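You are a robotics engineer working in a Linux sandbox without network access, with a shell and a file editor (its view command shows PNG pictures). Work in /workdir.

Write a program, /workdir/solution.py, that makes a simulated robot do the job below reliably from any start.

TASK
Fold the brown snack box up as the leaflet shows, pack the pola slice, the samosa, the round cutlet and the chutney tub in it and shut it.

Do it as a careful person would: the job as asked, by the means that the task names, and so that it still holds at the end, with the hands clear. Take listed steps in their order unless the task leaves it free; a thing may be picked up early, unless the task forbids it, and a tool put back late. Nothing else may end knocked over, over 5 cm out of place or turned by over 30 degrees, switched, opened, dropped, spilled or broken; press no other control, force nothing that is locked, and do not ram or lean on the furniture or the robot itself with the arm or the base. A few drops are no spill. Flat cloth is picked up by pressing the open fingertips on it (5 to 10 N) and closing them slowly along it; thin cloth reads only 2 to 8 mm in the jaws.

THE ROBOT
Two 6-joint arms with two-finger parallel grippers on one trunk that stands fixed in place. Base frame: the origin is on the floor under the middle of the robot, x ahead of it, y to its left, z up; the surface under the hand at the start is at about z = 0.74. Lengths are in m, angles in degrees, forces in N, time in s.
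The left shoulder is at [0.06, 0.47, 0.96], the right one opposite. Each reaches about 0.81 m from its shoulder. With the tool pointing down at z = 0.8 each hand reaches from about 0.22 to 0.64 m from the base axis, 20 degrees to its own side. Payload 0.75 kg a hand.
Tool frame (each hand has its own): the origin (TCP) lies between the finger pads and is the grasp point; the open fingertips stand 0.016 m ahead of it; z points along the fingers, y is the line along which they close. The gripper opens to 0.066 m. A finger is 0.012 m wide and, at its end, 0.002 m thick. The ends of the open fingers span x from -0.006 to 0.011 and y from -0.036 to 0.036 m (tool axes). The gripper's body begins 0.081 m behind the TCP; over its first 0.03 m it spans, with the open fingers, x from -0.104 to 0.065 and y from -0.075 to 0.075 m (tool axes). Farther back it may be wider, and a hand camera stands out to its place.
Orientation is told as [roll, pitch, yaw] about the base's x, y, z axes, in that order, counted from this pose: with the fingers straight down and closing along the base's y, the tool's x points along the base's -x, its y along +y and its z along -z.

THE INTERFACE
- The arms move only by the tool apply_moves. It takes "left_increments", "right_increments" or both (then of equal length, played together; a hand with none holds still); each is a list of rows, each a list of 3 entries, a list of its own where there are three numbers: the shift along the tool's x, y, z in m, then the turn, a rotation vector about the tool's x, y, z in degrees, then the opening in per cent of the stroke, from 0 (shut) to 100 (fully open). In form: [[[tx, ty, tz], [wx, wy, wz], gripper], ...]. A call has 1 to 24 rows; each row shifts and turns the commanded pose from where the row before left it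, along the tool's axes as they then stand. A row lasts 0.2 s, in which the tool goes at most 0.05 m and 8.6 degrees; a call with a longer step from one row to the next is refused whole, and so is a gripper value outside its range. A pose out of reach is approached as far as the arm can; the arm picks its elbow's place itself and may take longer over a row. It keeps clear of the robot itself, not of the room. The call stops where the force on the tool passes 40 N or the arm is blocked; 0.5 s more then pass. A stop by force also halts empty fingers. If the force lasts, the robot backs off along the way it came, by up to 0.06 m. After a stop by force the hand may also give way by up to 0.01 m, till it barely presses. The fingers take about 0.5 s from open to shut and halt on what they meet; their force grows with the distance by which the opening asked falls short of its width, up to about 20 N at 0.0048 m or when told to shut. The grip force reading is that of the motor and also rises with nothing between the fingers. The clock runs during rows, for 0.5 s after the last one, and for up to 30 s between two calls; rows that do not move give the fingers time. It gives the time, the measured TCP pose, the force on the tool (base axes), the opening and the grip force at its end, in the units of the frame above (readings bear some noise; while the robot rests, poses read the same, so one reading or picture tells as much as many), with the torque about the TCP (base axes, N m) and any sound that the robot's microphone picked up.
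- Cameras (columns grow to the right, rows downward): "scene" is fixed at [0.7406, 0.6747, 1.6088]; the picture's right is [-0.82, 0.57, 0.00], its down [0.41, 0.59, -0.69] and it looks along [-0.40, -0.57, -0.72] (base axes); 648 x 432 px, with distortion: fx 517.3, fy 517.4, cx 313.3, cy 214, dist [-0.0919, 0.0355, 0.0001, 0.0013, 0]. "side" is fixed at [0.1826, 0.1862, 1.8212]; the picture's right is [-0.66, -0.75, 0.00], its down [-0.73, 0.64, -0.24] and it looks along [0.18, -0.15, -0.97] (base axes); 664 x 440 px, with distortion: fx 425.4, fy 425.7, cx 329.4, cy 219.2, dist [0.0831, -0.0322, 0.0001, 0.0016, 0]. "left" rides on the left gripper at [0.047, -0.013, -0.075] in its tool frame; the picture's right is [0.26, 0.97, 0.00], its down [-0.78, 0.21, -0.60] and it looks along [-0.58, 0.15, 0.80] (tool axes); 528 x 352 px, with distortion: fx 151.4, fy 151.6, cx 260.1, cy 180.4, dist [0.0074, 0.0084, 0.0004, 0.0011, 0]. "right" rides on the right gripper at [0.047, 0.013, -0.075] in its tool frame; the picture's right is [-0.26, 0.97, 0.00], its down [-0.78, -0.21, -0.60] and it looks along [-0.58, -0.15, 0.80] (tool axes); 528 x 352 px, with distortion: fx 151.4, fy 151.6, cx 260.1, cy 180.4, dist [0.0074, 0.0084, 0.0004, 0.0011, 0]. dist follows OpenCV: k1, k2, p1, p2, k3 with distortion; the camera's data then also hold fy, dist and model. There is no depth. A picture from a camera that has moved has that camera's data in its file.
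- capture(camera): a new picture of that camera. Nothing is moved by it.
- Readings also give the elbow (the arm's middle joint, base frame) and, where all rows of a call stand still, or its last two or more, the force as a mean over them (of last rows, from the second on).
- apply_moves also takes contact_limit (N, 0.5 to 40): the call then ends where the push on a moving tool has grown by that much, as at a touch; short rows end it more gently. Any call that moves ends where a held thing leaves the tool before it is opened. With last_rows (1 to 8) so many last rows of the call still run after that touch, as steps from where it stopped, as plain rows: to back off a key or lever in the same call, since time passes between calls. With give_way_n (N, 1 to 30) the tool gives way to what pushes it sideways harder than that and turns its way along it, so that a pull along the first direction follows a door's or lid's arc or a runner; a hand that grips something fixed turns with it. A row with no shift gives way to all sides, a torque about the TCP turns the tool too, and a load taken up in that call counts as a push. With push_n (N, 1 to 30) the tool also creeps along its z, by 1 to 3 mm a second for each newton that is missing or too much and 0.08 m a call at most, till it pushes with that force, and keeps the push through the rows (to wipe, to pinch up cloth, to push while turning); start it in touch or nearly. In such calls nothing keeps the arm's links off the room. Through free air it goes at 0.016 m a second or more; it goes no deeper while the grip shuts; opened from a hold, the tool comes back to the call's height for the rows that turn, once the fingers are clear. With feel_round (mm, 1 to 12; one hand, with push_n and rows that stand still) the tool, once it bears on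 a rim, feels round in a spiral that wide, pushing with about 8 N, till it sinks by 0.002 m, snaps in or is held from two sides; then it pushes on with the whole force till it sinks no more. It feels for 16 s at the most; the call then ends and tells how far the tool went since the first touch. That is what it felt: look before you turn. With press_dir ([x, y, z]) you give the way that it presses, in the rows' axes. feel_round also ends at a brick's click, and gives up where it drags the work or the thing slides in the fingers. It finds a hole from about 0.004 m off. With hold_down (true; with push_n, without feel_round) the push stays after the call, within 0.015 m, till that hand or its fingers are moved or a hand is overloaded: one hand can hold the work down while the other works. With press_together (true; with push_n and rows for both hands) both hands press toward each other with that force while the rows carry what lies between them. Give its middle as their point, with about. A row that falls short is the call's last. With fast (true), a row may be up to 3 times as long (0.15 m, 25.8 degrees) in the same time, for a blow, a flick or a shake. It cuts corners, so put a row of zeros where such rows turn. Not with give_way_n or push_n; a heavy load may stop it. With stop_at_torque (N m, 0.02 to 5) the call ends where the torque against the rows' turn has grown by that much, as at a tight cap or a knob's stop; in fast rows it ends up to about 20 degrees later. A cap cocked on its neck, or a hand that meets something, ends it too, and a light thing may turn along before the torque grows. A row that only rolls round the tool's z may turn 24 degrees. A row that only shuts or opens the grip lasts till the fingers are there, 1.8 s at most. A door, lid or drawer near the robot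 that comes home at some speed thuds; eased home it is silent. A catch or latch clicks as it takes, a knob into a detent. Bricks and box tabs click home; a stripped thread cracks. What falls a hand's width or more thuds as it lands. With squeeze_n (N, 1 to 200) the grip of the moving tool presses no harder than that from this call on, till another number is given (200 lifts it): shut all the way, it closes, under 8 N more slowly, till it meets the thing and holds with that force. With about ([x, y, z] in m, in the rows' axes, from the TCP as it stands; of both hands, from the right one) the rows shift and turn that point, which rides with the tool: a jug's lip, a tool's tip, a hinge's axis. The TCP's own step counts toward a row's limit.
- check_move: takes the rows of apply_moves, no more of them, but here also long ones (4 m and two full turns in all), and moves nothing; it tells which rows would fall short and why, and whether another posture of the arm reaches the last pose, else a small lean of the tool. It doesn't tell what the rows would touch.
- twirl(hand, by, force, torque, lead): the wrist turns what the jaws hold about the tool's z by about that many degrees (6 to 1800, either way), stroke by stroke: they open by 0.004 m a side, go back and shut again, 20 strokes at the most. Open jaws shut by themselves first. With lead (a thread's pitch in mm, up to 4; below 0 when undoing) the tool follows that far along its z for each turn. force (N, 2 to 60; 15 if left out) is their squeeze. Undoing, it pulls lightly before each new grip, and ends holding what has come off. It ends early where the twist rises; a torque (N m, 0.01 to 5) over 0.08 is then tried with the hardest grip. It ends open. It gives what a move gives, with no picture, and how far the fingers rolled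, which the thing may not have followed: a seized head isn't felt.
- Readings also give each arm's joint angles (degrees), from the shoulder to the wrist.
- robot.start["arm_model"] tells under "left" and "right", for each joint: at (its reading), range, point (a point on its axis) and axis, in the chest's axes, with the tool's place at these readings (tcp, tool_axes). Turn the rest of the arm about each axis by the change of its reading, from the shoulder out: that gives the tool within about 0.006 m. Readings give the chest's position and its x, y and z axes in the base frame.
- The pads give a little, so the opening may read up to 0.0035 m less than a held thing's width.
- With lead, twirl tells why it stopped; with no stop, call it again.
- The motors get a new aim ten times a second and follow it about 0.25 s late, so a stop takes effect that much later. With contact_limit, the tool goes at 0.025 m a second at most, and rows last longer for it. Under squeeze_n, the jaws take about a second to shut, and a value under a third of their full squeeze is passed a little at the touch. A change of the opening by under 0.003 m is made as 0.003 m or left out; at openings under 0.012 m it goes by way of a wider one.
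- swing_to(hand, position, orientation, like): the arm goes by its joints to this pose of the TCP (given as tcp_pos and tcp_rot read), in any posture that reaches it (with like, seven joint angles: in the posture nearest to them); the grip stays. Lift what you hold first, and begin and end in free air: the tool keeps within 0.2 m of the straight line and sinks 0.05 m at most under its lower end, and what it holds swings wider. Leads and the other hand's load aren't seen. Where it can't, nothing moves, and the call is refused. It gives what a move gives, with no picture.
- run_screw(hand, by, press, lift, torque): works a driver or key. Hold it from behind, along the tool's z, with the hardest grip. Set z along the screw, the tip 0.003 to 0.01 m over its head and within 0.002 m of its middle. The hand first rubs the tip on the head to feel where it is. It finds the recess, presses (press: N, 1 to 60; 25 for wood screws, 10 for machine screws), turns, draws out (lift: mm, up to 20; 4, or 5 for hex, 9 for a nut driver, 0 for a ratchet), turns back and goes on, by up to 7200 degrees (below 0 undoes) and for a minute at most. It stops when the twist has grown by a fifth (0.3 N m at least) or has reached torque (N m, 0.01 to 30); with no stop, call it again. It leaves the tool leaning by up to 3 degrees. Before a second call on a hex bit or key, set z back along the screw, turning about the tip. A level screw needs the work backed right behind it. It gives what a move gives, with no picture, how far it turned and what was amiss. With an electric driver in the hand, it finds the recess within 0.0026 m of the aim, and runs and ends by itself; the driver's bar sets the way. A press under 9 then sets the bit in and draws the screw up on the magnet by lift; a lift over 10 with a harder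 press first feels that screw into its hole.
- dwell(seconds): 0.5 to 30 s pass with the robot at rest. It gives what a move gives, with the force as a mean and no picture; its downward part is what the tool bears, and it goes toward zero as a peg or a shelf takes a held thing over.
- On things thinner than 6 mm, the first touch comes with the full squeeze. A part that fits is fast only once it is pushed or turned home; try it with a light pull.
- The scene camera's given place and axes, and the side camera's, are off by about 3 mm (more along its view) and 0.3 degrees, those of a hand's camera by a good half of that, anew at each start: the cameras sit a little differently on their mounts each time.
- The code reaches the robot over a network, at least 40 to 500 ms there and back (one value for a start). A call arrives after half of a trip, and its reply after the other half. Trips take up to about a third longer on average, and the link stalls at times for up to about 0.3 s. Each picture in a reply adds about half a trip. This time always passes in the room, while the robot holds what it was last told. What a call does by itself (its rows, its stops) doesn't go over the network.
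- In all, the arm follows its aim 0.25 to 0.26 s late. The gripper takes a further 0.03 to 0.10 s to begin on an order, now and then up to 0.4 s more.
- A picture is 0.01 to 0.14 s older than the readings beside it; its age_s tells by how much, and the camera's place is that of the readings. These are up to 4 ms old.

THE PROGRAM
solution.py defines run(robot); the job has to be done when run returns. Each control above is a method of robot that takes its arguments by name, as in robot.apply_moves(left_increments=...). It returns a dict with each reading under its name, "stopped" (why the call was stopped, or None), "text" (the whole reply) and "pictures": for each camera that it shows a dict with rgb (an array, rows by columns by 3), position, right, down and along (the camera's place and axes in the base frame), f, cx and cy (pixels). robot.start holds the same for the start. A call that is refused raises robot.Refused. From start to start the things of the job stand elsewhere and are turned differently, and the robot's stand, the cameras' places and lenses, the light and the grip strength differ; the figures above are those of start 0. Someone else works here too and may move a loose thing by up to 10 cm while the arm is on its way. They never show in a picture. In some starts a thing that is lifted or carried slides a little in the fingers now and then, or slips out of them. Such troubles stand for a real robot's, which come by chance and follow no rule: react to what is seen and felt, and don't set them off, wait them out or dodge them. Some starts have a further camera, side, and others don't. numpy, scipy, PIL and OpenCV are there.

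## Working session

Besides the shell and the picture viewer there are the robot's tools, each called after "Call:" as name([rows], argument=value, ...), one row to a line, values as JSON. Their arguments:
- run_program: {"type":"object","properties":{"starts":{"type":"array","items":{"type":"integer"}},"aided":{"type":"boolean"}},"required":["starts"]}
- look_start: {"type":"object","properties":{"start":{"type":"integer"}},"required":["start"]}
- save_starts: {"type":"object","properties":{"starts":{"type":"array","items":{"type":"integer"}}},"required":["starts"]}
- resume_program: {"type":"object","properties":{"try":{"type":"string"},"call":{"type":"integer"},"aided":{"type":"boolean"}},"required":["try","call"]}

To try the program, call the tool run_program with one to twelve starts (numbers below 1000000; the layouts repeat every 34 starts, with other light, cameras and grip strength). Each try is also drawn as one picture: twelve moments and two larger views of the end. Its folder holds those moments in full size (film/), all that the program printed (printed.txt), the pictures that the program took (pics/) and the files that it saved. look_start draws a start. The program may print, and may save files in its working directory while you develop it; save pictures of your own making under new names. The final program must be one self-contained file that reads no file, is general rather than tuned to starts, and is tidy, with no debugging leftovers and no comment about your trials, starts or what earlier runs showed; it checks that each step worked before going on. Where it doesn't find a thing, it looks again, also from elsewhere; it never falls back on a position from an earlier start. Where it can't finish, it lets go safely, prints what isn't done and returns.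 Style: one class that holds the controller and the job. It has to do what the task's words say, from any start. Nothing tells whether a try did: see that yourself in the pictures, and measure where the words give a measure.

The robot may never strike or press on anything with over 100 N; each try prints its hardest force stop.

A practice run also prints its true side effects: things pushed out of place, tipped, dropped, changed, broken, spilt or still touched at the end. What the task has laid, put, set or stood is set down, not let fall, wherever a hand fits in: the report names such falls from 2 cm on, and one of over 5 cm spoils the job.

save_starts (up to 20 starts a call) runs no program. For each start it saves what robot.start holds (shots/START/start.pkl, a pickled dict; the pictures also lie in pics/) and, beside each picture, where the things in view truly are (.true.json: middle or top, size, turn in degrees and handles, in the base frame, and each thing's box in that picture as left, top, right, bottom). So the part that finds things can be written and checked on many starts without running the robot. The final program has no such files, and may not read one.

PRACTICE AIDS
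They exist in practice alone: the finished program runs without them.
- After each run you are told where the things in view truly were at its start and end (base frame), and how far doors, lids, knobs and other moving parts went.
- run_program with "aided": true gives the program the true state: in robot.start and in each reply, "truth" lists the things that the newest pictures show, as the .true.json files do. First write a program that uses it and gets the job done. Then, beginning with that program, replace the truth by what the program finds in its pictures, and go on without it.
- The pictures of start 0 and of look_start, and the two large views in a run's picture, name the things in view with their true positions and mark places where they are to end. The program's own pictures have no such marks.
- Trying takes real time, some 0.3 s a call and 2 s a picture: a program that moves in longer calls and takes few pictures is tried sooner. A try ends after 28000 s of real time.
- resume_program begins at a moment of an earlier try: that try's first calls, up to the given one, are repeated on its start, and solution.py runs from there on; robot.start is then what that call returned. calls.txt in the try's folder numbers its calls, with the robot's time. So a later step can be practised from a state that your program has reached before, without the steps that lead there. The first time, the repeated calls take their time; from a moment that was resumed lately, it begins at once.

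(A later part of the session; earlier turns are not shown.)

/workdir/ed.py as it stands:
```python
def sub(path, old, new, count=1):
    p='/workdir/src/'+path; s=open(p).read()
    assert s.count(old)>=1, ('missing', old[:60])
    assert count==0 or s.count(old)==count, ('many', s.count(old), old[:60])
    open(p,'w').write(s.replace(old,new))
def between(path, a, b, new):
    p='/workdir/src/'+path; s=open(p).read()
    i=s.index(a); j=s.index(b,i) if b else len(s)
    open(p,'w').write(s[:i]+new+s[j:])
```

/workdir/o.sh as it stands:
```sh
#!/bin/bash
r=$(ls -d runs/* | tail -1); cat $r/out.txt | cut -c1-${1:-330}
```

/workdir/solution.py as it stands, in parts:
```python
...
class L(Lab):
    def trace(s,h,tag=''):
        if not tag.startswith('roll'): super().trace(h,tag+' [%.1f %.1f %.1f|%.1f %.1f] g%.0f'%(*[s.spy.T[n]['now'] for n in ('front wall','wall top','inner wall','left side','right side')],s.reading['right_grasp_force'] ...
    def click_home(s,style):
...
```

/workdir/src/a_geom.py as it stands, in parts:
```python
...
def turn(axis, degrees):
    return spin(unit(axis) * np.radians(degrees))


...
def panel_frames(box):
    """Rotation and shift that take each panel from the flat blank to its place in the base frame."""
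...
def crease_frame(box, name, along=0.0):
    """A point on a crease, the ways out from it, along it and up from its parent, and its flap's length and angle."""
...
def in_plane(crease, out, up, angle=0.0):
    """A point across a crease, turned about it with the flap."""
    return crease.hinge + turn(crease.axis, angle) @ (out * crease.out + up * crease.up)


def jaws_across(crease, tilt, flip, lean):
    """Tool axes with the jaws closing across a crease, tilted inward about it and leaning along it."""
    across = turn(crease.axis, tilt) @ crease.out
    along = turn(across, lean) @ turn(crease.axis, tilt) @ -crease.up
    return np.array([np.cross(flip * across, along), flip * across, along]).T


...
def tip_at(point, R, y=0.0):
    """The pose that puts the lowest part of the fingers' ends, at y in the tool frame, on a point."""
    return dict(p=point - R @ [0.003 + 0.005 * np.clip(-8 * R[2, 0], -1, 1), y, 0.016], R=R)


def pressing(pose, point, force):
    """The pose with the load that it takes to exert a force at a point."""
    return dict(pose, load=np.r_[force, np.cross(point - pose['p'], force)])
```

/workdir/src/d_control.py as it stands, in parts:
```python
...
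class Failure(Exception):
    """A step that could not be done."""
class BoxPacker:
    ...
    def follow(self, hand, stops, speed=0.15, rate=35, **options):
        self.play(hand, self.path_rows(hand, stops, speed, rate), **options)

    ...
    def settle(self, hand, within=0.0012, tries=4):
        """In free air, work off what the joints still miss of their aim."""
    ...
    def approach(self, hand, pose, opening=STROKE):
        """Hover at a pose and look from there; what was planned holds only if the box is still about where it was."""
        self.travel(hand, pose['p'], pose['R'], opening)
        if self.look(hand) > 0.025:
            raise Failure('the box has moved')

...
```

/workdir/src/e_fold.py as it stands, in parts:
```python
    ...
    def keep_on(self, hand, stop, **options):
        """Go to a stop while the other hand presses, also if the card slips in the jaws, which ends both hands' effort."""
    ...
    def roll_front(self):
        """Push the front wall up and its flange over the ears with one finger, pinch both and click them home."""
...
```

Call:
resume_program(try="runs/097_start17", call=339, aided=true)

```text
start 17: the program ran to its end; ended at 660 s after 32 calls; force stops 0; side effects: snack box is still touched; picture: runs/098_start17/film.png
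truly, at the start (base frame, m): brown snack box middle [0.393, 0.122, 0.741], turned 32.0 degrees; pola slice middle [0.539, -0.193, 0.761], turned -101.0 degrees; brown snack box inside top [0.392, 0.124, 0.743], turned 32.0 degrees; samosa middle [0.458, -0.177, 0.759], turned -101.0 degrees; round cutlet middle [0.375, -0.16, 0.759], turned 79.0 degrees; chutney tub middle [0.294, -0.144, 0.761], turned -101.0 degrees; small white board middle [0.416, -0.169, 0.745], turned -101.0 degrees; brown snack box left front ear middle [0.358, -0.05, 0.741], turned to -0.0 degrees (shut 90.0, open 0.0); brown snack box left side middle [0.291, 0.058, 0.741], turned to 0.0 degrees (shut 90.0, open 0.0); brown snack box back wall middle [0.327, 0.229, 0.741], turned to -0.0 degrees (shut 90.0, open 0.0); brown snack box left back ear middle [0.225, 0.165, 0.741], turned to 0.0 degrees (shut 90.0, open 0.0); brown snack box inner wall middle [0.488, -0.031, 0.741], turned to 0.0 degrees (shut 90.0, open 0.0); brown snack box wall top middle [0.474, -0.008, 0.741], turned to -0.0 degrees (shut 90.0, open 0.0); brown snack box front wall middle [0.46, 0.015, 0.741], turned to -0.0 degrees (shut 90.0, open 0.0); brown snack box right side middle [0.496, 0.186, 0.741], turned to 0.0 degrees (shut 90.0, open 0.0); brown snack box right back ear middle [0.429, 0.292, 0.741], turned to 0.0 degrees (shut 90.0, open 0.0)
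truly, at the end (base frame, m): brown snack box middle [0.373, 0.095, 0.741], turned 0.0 degrees; pola slice middle [0.539, -0.193, 0.761], turned -101.0 degrees; brown snack box inside top [0.373, 0.097, 0.743], turned 0.0 degrees; samosa middle [0.458, -0.177, 0.759], turned -101.0 degrees; round cutlet middle [0.375, -0.16, 0.759], turned 79.0 degrees; chutney tub middle [0.294, -0.144, 0.761], turned -101.0 degrees; brown snack box inner wall middle [0.374, -0.029, 0.8], turned to 36.8 degrees (shut 90.0, open 0.0); brown snack box back wall middle [0.373, 0.221, 0.742], turned to 0.2 degrees (shut 90.0, open 0.0); brown snack box wall top middle [0.374, -0.042, 0.778], turned to 44.9 degrees (shut 90.0, open 0.0); brown snack box right back ear middle [0.447, 0.193, 0.769], turned to 90.1 degrees (shut 90.0, open 0.0); brown snack box left back ear middle [0.3, 0.193, 0.769], turned to 90.3 degrees (shut 90.0, open 0.0); brown snack box front wall middle [0.374, -0.024, 0.758], turned to 42.7 degrees (shut 90.0, open 0.0); brown snack box right front ear middle [0.445, -0.004, 0.77], turned to 87.6 degrees (shut 90.0, open 0.0); brown snack box left front ear middle [0.303, -0.005, 0.769], turned to 87.9 degrees (shut 90.0, open 0.0); brown snack box right side middle [0.474, 0.095, 0.765], turned to 80.7 degrees (shut 90.0, open 0.0); brown snack box left side middle [0.274, 0.095, 0.765], turned to 82.1 degrees (shut 90.0, open 0.0)
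truly, parts that move: brown snack box left front ear turns from 90 (shut) to 0 (open) degrees: -0 at the start, -0 to 146.5 on the way, 87.9 at the end; brown snack box left side turns from 90 (shut) to 0 (open) degrees: 0 at the start, 0 to 89.1 on the way, 82.1 at the end; brown snack box back wall turns from 90 (shut) to 0 (open) degrees: -0 at the start, -0 to 0.2 on the way, 0.2 at the end; brown snack box left back ear turns from 90 (shut) to 0 (open) degrees: 0 at the start, 0 to 90.4 on the way, 90.3 at the end; brown snack box inner wall turns from 90 (shut) to 0 (open) degrees: 0 at the start, 0 to 66.7 on the way, 36.8 at the end; brown snack box wall top turns from 90 (shut) to 0 (open) degrees: -0 at the start, -0 to 82 on the way, 44.9 at the end; brown snack box front wall turns from 90 (shut) to 0 (open) degrees: -0 at the start, -0.1 to 101.1 on the way, 42.7 at the end; brown snack box right side turns from 90 (shut) to 0 (open) degrees: 0 at the start, 0 to 80.7 on the way, 80.7 at the end
```

```bash
cd /workdir; ./o.sh 100 | head -80; tail -3 $(ls -d runs/* | tail -1)/printed.txt
```

```text
342 FIT 75 0.90 d 0,0 0.1 inner=19/28!
368 work 0 0 g17.7 [92.6 52.8 34.4|79.7 79.7] g18 r 3,-77,70 e 0,21,37 F 3,8,16 o 0.0 front=93 top=5
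370 off [42.7 44.9 36.8|82.1 80.7] g0 r 3,-99,106 e 0,-1,-2 F 0,0,-2 o 65.8 front=43 top=45 inner=37
371 FIT 108 0.88 d -1,-1 0.1 front=44/43 top=44/45 inner=36/37
```

```bash
cd /workdir; python3 - <<'EOF'
s=open('solution.py').read()
s=s.replace("if not tag.startswith('roll'): super().trace(h,tag+","super().trace(h,tag if tag.startswith('roll') else tag+")
open('solution.py','w').write(s)
EOF
cat runs/098*/calls.txt | tail -34 | awk '{printf "%s %s %s; ", $1,$2,$4}'; cat runs/097*/calls.txt | sed -n 339,368p | awk '{printf "%s %s %s; ", $1,$2,$4}'
```

```text
338 623.9 capture; 339 624.1 capture; 340 627.1 apply_moves; 341 627.9 apply_moves; 342 628.0 capture; 343 629.6 apply_moves; 344 630.4 apply_moves; 345 631.2 apply_moves; 346 632.1 apply_moves; 347 632.9 apply_moves; 348 633.9 apply_moves; 349 635.0 apply_moves; 350 636.0 apply_moves; 351 637.0 apply_moves; 352 638.0 apply_moves; 353 639.0 apply_moves; 354 640.1 apply_moves; 355 641.1 apply_moves; 356 642.1 apply_moves; 357 643.2 apply_moves; 358 644.3 apply_moves; 359 645.3 apply_moves; 360 646.3 apply_moves; 361 647.3 apply_moves; 362 648.4 apply_moves; 363 649.4 apply_moves; 364 650.5 apply_moves; 365 651.5 apply_moves; 366 652.5 apply_moves; 367 653.5 apply_moves; 368 655.0 apply_moves; 369 656.2 apply_moves; 370 659.6 apply_moves; 371 659.7 capture; 339 624.1 capture; 340 631.9 apply_moves; 341 632.8 apply_moves; 342 632.9 capture; 343 634.5 apply_moves; 344 635.4 apply_moves; 345 636.2 apply_moves; 346 637.2 apply_moves; 347 638.2 apply_moves; 348 639.2 apply_moves; 349 640.2 apply_moves; 350 641.3 apply_moves; 351 642.3 apply_moves; 352 643.3 apply_moves; 353 644.6 apply_moves; 354 645.7 apply_moves; 355 646.7 apply_moves; 356 647.9 apply_moves; 357 648.9 apply_moves; 358 650.0 apply_moves; 359 651.0 apply_moves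; 360 652.0 apply_moves; 361 653.1 apply_moves; 362 654.1 apply_moves; 363 655.2 apply_moves; 364 656.2 apply_moves; 365 657.3 apply_moves; 366 658.3 apply_moves; 367 659.8 apply_moves; 368 661.0 apply_moves; 
```

View /workdir/runs/098_start17/film.png

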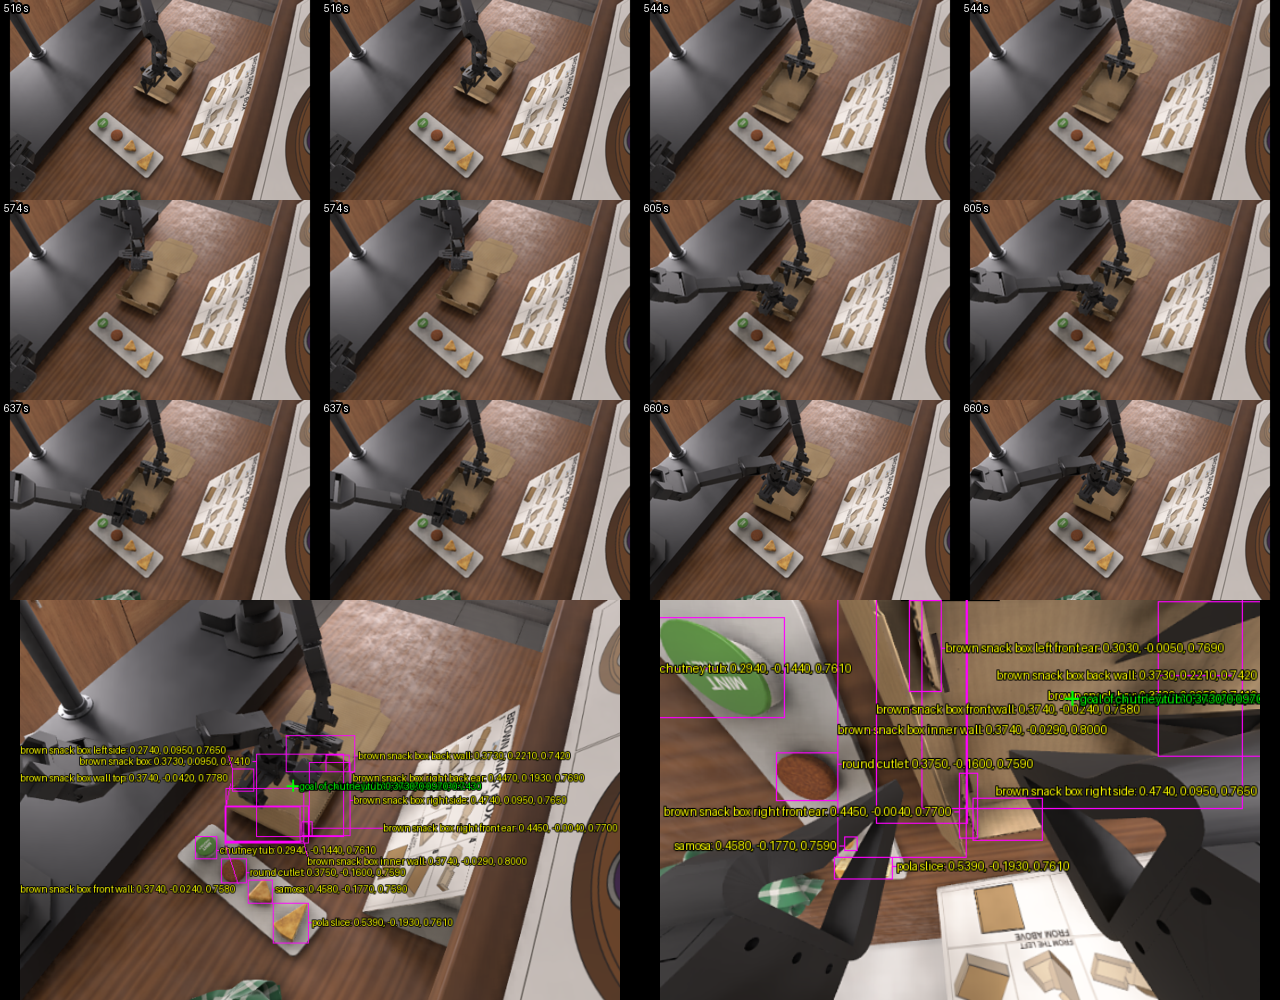

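```bash
cd /workdir; cat > /tmp/e.py <<'EOF'
from ed import *
between('e_fold.py', "    def roll_front(self):", "        out = crease_frame(self.box, 'front').out", '''    def roll_front(self):
        """Push the front wall up with one finger, fold its flange over the ears with the other and pinch both."""
        def behind(wall, tilt, flip, lean, off=0.0, opening=STROKE, effort=1.0):
            """The outer fingertip at the back of the wall."""
            crease = crease_frame(self.box, 'front')
            point = in_plane(crease, 0.038, -CARD / 2 - 0.01 * np.tan(np.radians(max(0, 60 - wall))), wall) + off * crease.out
            return dict(pressing(tip_at(point, jaws_across(crease, tilt, flip, lean), flip * opening / 2), point,
                                 effort * 6.5 * turn(crease.axis, max(wall, 60)) @ crease.up), opening=opening, rows=2)

        def rolled(total, flip, lean, force=0.0, off=0.0):
            """The inner fingertip on the flange, folded this far from the upright wall, and the outer one behind that."""
            crease = crease_frame(self.box, 'front')
            top = np.interp(total, [55, 115, 180], [42, 66, 72])
            R, t = panel_frames(dict(self.box, front=89, top=top, inner=total - top))['inner']
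            inner = t + R @ [0, np.interp(total, [125, 160], [-0.194, -0.186]), -CARD / 2 - off]
            span = in_plane(crease, min(0.038, (inner - crease.hinge)[2]), -CARD / 2, 89) - inner
            tilt, opening = np.degrees(np.arctan2(span[2], span @ crease.out)), np.linalg.norm(span)
            pose = tip_at(inner, jaws_across(crease, tilt, flip, lean), -flip * opening / 2)
            prop = max(0, 0.26 - np.cross(inner - crease.hinge, force * R[:, 2]) @ crease.axis) / 0.038
            load = (pressing(pose, inner, force * R[:, 2])['load']
                    + pressing(pose, in_plane(crease, 0, 0.038), -prop * crease.out)['load'])
            return dict(pose, load=load * np.interp(total, [122, 142], [1, 0]), rows=2, tilt=tilt,
                        opening=(opening - 0.0002 * force) * (total < 122))

        def way(*style):
            wall, bent = self.box['front'], min(self.box['top'] + self.box['inner'], 100)
            first, over = behind(wall, -25, *style, 0.01, effort=0), rolled(bent, *style, 0, 0.008)
            return ([dict(first, p=first['p'] + 0.05 * Z), first, behind(wall, -25, *style, effort=0)]
                    + [behind(angle, -25, *style) for angle in np.linspace(wall, 89, 6)[1:]]
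                    + [behind(89, over['tilt'], *style), over]
                    + [rolled(total, *style, min(7, 0.2 * (total - bent))) for total in np.r_[bent:122:9, 128, 145, 162, 178]])

        hand = 'right'
        style = self.style(hand, way)
        if style is None:
            raise Failure('the front wall is out of reach')
        self.approach(hand, way(*style)[0])
        stops = way(*style)
        self.unsure['front'] = [dict(front=wall, top=46, inner=inner) for wall in range(20, 90, 4)
                                for inner in range(12, 81, 8)] + [LOCKED]
        self.follow(hand, stops[1:2], speed=0.08)
        self.settle(hand)
        for stop in stops[2:]:
            self.keep_on(hand, stop, squeeze_n=200)
            self.trace(hand, f'roll {stop["opening"] * 1000:.0f}')
''')
EOF
python3 /tmp/e.py
```

```text
(no output)
```

Call:
resume_program(try="runs/097_start17", call=339, aided=true)

```text
start 17: the program ran to its end; ended at 658 s after 30 calls; force stops 0; side effects: snack box is still touched; picture: runs/099_start17/film.png
truly, at the start (base frame, m): brown snack box middle [0.393, 0.122, 0.741], turned 32.0 degrees; pola slice middle [0.539, -0.193, 0.761], turned -101.0 degrees; brown snack box inside top [0.392, 0.124, 0.743], turned 32.0 degrees; samosa middle [0.458, -0.177, 0.759], turned -101.0 degrees; round cutlet middle [0.375, -0.16, 0.759], turned 79.0 degrees; chutney tub middle [0.294, -0.144, 0.761], turned -101.0 degrees; small white board middle [0.416, -0.169, 0.745], turned -101.0 degrees; brown snack box left front ear middle [0.358, -0.05, 0.741], turned to -0.0 degrees (shut 90.0, open 0.0); brown snack box left side middle [0.291, 0.058, 0.741], turned to 0.0 degrees (shut 90.0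, open 0.0); brown snack box back wall middle [0.327, 0.229, 0.741], turned to -0.0 degrees (shut 90.0, open 0.0); brown snack box left back ear middle [0.225, 0.165, 0.741], turned to 0.0 degrees (shut 90.0, open 0.0); brown snack box inner wall middle [0.488, -0.031, 0.741], turned to 0.0 degrees (shut 90.0, open 0.0); brown snack box wall top middle [0.474, -0.008, 0.741], turned to -0.0 degrees (shut 90.0, open 0.0); brown snack box front wall middle [0.46, 0.015, 0.741], turned to -0.0 degrees (shut 90.0, open 0.0); brown snack box right side middle [0.496, 0.186, 0.741], turned to 0.0 degrees (shut 90.0, open 0.0); brown snack box right back ear middle [0.429, 0.292, 0.741], turned to 0.0 degrees (shut 90.0, open 0.0)
truly, at the end (base frame, m): brown snack box middle [0.374, 0.096, 0.741], turned 0.0 degrees; pola slice middle [0.539, -0.193, 0.761], turned -101.0 degrees; brown snack box inside top [0.374, 0.098, 0.743], turned 0.0 degrees; samosa middle [0.458, -0.177, 0.759], turned -101.0 degrees; round cutlet middle [0.375, -0.16, 0.759], turned 79.0 degrees; chutney tub middle [0.294, -0.144, 0.761], turned -101.0 degrees; brown snack box inner wall middle [0.375, -0.029, 0.8], turned to 36.8 degrees (shut 90.0, open 0.0); brown snack box back wall middle [0.373, 0.222, 0.742], turned to 0.2 degrees (shut 90.0, open 0.0); brown snack box wall top middle [0.375, -0.041, 0.777], turned to 44.9 degrees (shut 90.0, open 0.0); brown snack box right back ear middle [0.447, 0.195, 0.769], turned to 90.2 degrees (shut 90.0, open 0.0); brown snack box left back ear middle [0.3, 0.194, 0.769], turned to 90.3 degrees (shut 90.0, open 0.0); brown snack box front wall middle [0.375, -0.023, 0.758], turned to 41.4 degrees (shut 90.0, open 0.0); brown snack box right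 front ear middle [0.447, -0.004, 0.77], turned to 84.0 degrees (shut 90.0, open 0.0); brown snack box right side middle [0.475, 0.097, 0.765], turned to 80.7 degrees (shut 90.0, open 0.0); brown snack box left side middle [0.274, 0.096, 0.765], turned to 82.1 degrees (shut 90.0, open 0.0); brown snack box left front ear middle [0.304, -0.005, 0.769], turned to 84.2 degrees (shut 90.0, open 0.0)
truly, parts that move: brown snack box left front ear turns from 90 (shut) to 0 (open) degrees: -0 at the start, -0 to 121.6 on the way, 84.2 at the end; brown snack box left side turns from 90 (shut) to 0 (open) degrees: 0 at the start, 0 to 85 on the way, 82.1 at the end; brown snack box back wall turns from 90 (shut) to 0 (open) degrees: -0 at the start, -0 to 0.2 on the way, 0.2 at the end; brown snack box left back ear turns from 90 (shut) to 0 (open) degrees: 0 at the start, 0 to 90.3 on the way, 90.3 at the end; brown snack box inner wall turns from 90 (shut) to 0 (open) degrees: 0 at the start, 0 to 54.6 on the way, 36.8 at the end; brown snack box wall top turns from 90 (shut) to 0 (open) degrees: -0 at the start, -0 to 60.2 on the way, 44.9 at the end; brown snack box front wall turns from 90 (shut) to 0 (open) degrees: -0 at the start, -0 to 94.6 on the way, 41.4 at the end; brown snack box right side turns from 90 (shut) to 0 (open) degrees: 0 at the start, 0 to 85 on the way, 80.7 at the end
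```

```bash
cd /workdir; ./o.sh 110 | head -80; tail -3 $(ls -d runs/* | tail -1)/printed.txt
```

```text
342 FIT 99 0.83 d -1,0 0.2 top=54/45!
348 roll 66 r 4,-116,43 e 1,-1,0 F -3,-5,1 o 65.8 
349 roll 66 r 0,-102,56 e -3,8,4 F 1,-2,-4 o 65.9 front=54
350 roll 66 r -1,-96,63 e -4,7,4 F -1,-5,-4 o 65.9 front=65
351 roll 66 r -1,-90,67 e -4,5,3 F -3,-8,-1 o 65.9 front=75
352 roll 66 r -2,-84,69 e -5,5,3 F -3,-9,0 o 65.9 front=85 ffe=90
353 roll 66 r -2,-79,69 e -5,2,1 F -4,-12,2 o 65.9 front=92 top=42 nfe=99 ffe=98
354 roll 66 r -1,-86,74 e -4,3,1 F 3,-3,-1 o 65.9 front=93 ns=81 nfe=118 ffe=112
355 roll 53 r 1,-90,72 e -2,4,4 F 2,-2,-2 o 53.6 front=95 ns=79 fs=80 nfe=122 ffe=124 T=374,95,0
356 roll 50 r 1,-89,70 e -2,3,3 F -4,-11,2 o 50.3 front=93 nfe=106 ffe=108
357 roll 48 r 1,-86,67 e -2,3,2 F -4,-9,4 o 47.6 inner=32 nfe=109 ffe=111
358 roll 46 r 1,-84,65 e -2,3,3 F -4,-8,7 o 47.0 top=40 inner=40 nfe=110
359 roll 44 r 1,-82,65 e -2,2,6 F -5,-7,10 o 44.2 top=37 inner=51 ns=81 fs=81 ffe=110
360 roll 42 r 1,-79,67 e -2,3,10 F -6,-8,16 o 41.9 top=36 inner=55
361 roll 40 r 1,-79,67 e -2,4,15 F -7,-8,18 o 41.2 top=38 ns=82 fs=82 T=374,96,0
362 roll 0 r 6,-84,69 e 3,1,22 F -4,-4,21 o 0.0 front=92 top=60 inner=29 ns=84 fs=84 nfe=114 ffe=116
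363 roll 0 r 5,-84,69 e 2,5,27 F -1,0,15 o 0.0 
364 roll 0 r 5,-84,69 e 2,10,29 F 1,2,15 o 0.0 
365 roll 0 r 5,-85,69 e 2,14,31 F 1,5,15 o 0.0 inner=30
366 work 0 0 g17.7 [91.8 60.2 30.9|84.8 84.9] g18 r 5,-85,69 e 2,13,31 F 2,5,15 o 0.0 
368 off [41.4 44.9 36.8|82.1 80.7] g0 r 5,-101,113 e 2,-3,0 F 2,4,-2 o 65.9 front=41 top=45 inner=37 ns=82 fs=
369 FIT 101 0.83 d 0,0 0.4 front=41/41 top=45/45 inner=35/37
```

```bash
cd /workdir; ls; wc -l src/*.py; cat solution.py; cat lab.py
```

```text
D.pkl
__pycache__
dev.py
ed.py
ex.py
exp1.py
geo.py
lab.py
lab_old.py
lp.sh
mont.py
o.sh
ob.sh
off.py
oo.sh
pics
runs
shots
solution.py
src
src_old
start0
t1.py
t10.py
t11.py
t12.py
t13.py
t14.py
t15.py
t16.py
t17.py
t2.py
t3.py
t4.py
t5.py
t6.py
t7.py
t8.py
t9.py
tab.py
v
vis.py
   236 src/a_geom.py
   376 src/b_vision.py
   113 src/c_arm.py
   434 src/d_control.py
   349 src/e_fold.py
   134 src/f_lid.py
   157 src/g_pack.py
   109 src/h_job.py
  1908 total
import sys; sys.path.insert(0,'/workdir')
from lab import *
class L(Lab):
    def trace(s,h,tag=''):
        super().trace(h,tag if tag.startswith('roll') else tag+' [%.1f %.1f %.1f|%.1f %.1f] g%.0f'%(*[s.spy.T[n]['now'] for n in ('front wall','wall top','inner wall','left side','right side')],s.reading['right_grasp_force']))
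    def click_home(s,style):
        s.style_=style; s.dump()
        h='right'; crease=crease_frame(s.box,'front')
        def pose(force=0,tilt=0,out=0):
            return dict(pressing(tip_at(point,jaws_across(crease,tilt,*style)),point,-force*Z+out*crease.out),opening=0,rows=3)
        p,R=s.pose(h); point=p+R@[.003,0,.016]
        s.keep_on(h,pose()); s.trace(h,'rest')
        for tilt in (-3,5): s.keep_on(h,pose(8,tilt),squeeze_n=200); s.trace(h,f'tilt {tilt}')
        s.keep_on(h,pose(15,0),squeeze_n=200); s.trace(h,f'tilt 0')
        for out in (8,-8,0): s.keep_on(h,pose(20,0,out),squeeze_n=200); s.trace(h,f'out {out}')
        for f in (27,33,39): s.keep_on(h,pose(f),squeeze_n=200); s.trace(h,f'full {f}')
        for sq in (20,16,13,10): s.keep_on(h,pose(35),squeeze_n=sq); s.trace(h,f'sq {sq}')
        raise SystemExit
def run(robot):
    s=L(robot,'097_start17',339)
    try: s.roll_front()
    except SystemExit: pass
import os,sys,pickle,glob,time,traceback
exec(compile(''.join(open(f).read() for f in sorted(glob.glob('/workdir/src/[a-y]_*.py'))),'ALL','exec'))
np.set_printoptions(precision=4,suppress=True,linewidth=220)
TN={'front':'front wall','top':'wall top','inner':'inner wall','back':'back wall','lid':'lid','tuck':'lid flap','near side':'left side','far side':'right side','near front ear':'left front ear','far front ear':'right front ear','near back ear':'left back ear','far back ear':'right back ear','near wing':'left lid wing','far wing':'right lid wing'}
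def I(v): return ','.join(str(int(round(x))) for x in v)
def short(k): return ''.join(w[0] for w in k.split()) if ' ' in k else k
def draw(view,box,scale=1):
    im=cv2.resize(view['rgb'].clip(0,255).astype('u1')[...,::-1],None,fx=scale,fy=scale,interpolation=cv2.INTER_CUBIC)
    r=visible_rims(view,panel_frames(box))
    if len(r['index']):
        off,cl=find_edges(view,r,3)
        for p,b,o,c in zip(r['pixel'],r['bare'],off,cl):
            col=((0,255,0) if b else (255,255,0)) if c>.3 and abs(o)<1.6 else (0,0,255)
            cv2.circle(im,tuple(np.round(((p+.5)*scale-.5)*16).astype(int)),int(14*scale**.5),col,-1,cv2.LINE_AA,4)
    cs,_=cv2.findContours(cv2.resize(view['hidden'],None,fx=scale,fy=scale).astype('u1'),0,2); cv2.drawContours(im,cs,-1,(255,0,255),1)
    return im
class Spy:
    def __init__(s,robot):
        s.r=robot; s.start=robot.start; s.Refused=robot.Refused; s.T={}; s.n=0; s.up(robot.start); s.pics=[]
    def up(s,r):
        for t in r.get('truth') or []: s.T[t['name'].replace('brown snack box','').strip()]=t
    def __getattr__(s,k):
        def f(**kw):
            r=getattr(s.r,k)(**kw); s.up(r); s.n+=1
            if k=='capture': s.pics.append((kw['camera'],r['pictures'][kw['camera']]))
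            if r.get('stopped') or 'out of reach' in r['text']: print('   !!',s.n,k,str(r.get('stopped'))[:(260 if 'held' in str(r.get('stopped')) else 90)],[l[20:260] for l in r['text'].split('\n') if 'reach' in l])
            snd=[l for l in r['text'].split('\n') if 'heard' in l]
            if snd: print('   ~~',s.n,snd)
            return r
        return f
class Lab(BoxPacker):
    def __init__(s,robot,run=None,n=0):
        sys.stdout=open('out.txt','w',buffering=1); s.spy=s.robot=Spy(robot); s.k=0; s.done=0; s.last={}; s.t0=time.time()
        if run: s.load(run,n)
        else: super().__init__(s.spy)
    def tbox(s,box=None):
        T=s.spy.T; b=dict(box or s.box or flat_box(0,0,0))
        if '' in T: b['p']=np.array(T['']['centre'][:2]+[.7415]); b['R']=turn(Z,T['']['yaw'])
        for k,n in TN.items():
            if n in T: b[k]=T[n]['now']
        return b
    def ang(s):
        T=s.spy.T
        if '' not in T: return ''
        b=T['']; now={short(k):T[n]['now'] for k,n in TN.items() if n in T}; now['T']=np.array(b['centre'][:2]+[b['yaw']/1e3])*1e3; now['tilt']=b['tilt']
        ch=[k for k in now if np.max(abs(now[k]-s.last.get(k,0)))>.9]; s.last.update({k:now[k] for k in ch})
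        return ' '.join(f"{k}={I(np.atleast_1d(now[k]))}" for k in ch)
    def trace(s,h,tag=''):
        if s.box is None: return print(tag)
        r=s.reading; p,R=s.pose(h); a,A=s.aimed(h); Rb=s.box['R']
        print(f"{s.spy.n:3d} {tag} {h[0]}",I(Rb.T@(p-s.at(0,0,0))*1e3),'e',I(Rb.T@(p-a)*1e3),'F',I(Rb.T@r[h+'_wrist_force']),'o',round(r[h+'_opening']*1e3,1),s.ang())
        if 'TROUBLE' in tag and 'stopped' not in tag: print('   ',' < '.join(f.name for f in traceback.extract_tb(sys.exc_info()[2])[::-1][:4]))
    show=trace
    def check(s,fit):
        if fit.share<.6: print(f'   weak {fit.found:.0f} {fit.share:.2f} views {len(fit.views)}'); [cv2.imwrite(f'weak{s.spy.n:04d}_{i}.jpg',draw(v,fit.box,1.5)) for i,v in enumerate(fit.views)]
    def accept(s,fit):
        old=s.box or fit.box; super().accept(fit); b=s.box; t=s.tbox()
        if s.room is None or not hasattr(s,'bias'): s.bias=b['p']-t['p']
        bad=(np.linalg.norm((b['p']-t['p']-s.bias)[:2])>.0045 or any(abs(b[k]-t[k])>6 for k in s.unsure) or fit.share<.55) and '' in s.spy.T
        print(f"{s.spy.n:3d} {'BADFIT' if bad else 'FIT'} {fit.found:.0f} {fit.share:.2f} d",I((b['p']-t['p']-s.bias)[:2]*1e3),round(yaw_of(b['R'])-yaw_of(t['R']),1),' '.join(f"{short(k)}={b[k]:.0f}/{t[k]:.0f}"+'!'*int(abs(b[k]-t[k])>5) for k in CREASES if k in s.unsure or (abs(b[k]-t[k])>9 and '' in s.spy.T) or abs(b[k]-old[k])>4))
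        for i,v in enumerate(fit.views): cv2.imwrite(f'fit{s.spy.n:04d}_{i}.jpg',draw(v,b,1.5))
    def look(s,*c,**k):
        st=s.state(); s.spy.pics=[]
        try: return super().look(*c,**k)
        finally: pickle.dump((st,{k:v for k,v in s.reading.items() if k!='pictures'},c,s.spy.pics,s.tbox()),open(f'look{s.spy.n:04d}.pkl','wb'))
    def state(s):
        d={k:v for k,v in s.__dict__.items() if k not in('robot','spy','reading','room','t0')}
        if s.room is not None: d['room_']=[c.cell_contents for c in s.room.__closure__]
        return pickle.dumps(dict(d,TT=s.spy.T))
    def setstate(s,b):
        s.__dict__.update(pickle.loads(b)); s.room=None
        if hasattr(s,'room_'):
            low,room,step=s.room_; s.room=lambda points: sample(room,(points[...,:2]-low)/step)
    def dump(s):
        open(f'state{s.spy.n}.pkl','wb').write(s.state()); print('dump',s.spy.n,'step',s.done,f'real {time.time()-s.t0:.0f}s')
    def load(s,run,n):
        s.setstate(open(glob.glob(f'/workdir/runs/{run}*/state{n}.pkl')[0],'rb').read()); s.spy.T=s.TT; s.spy.up(s.spy.start); c=s.clicks; s.note(s.spy.start); s.clicks=c; s.spy.n=n
    def go(s,upto=99,tries=3):
        steps=s.steps()
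        while s.done<min(upto,len(steps)):
            print('==',steps[s.done][0])
            if s.attempt(steps[s.done][1],tries): print('GAVE UP'); break
            s.done+=1; s.dump()
        if s.done==len(steps): s.withdraw(); print('DONE')
```

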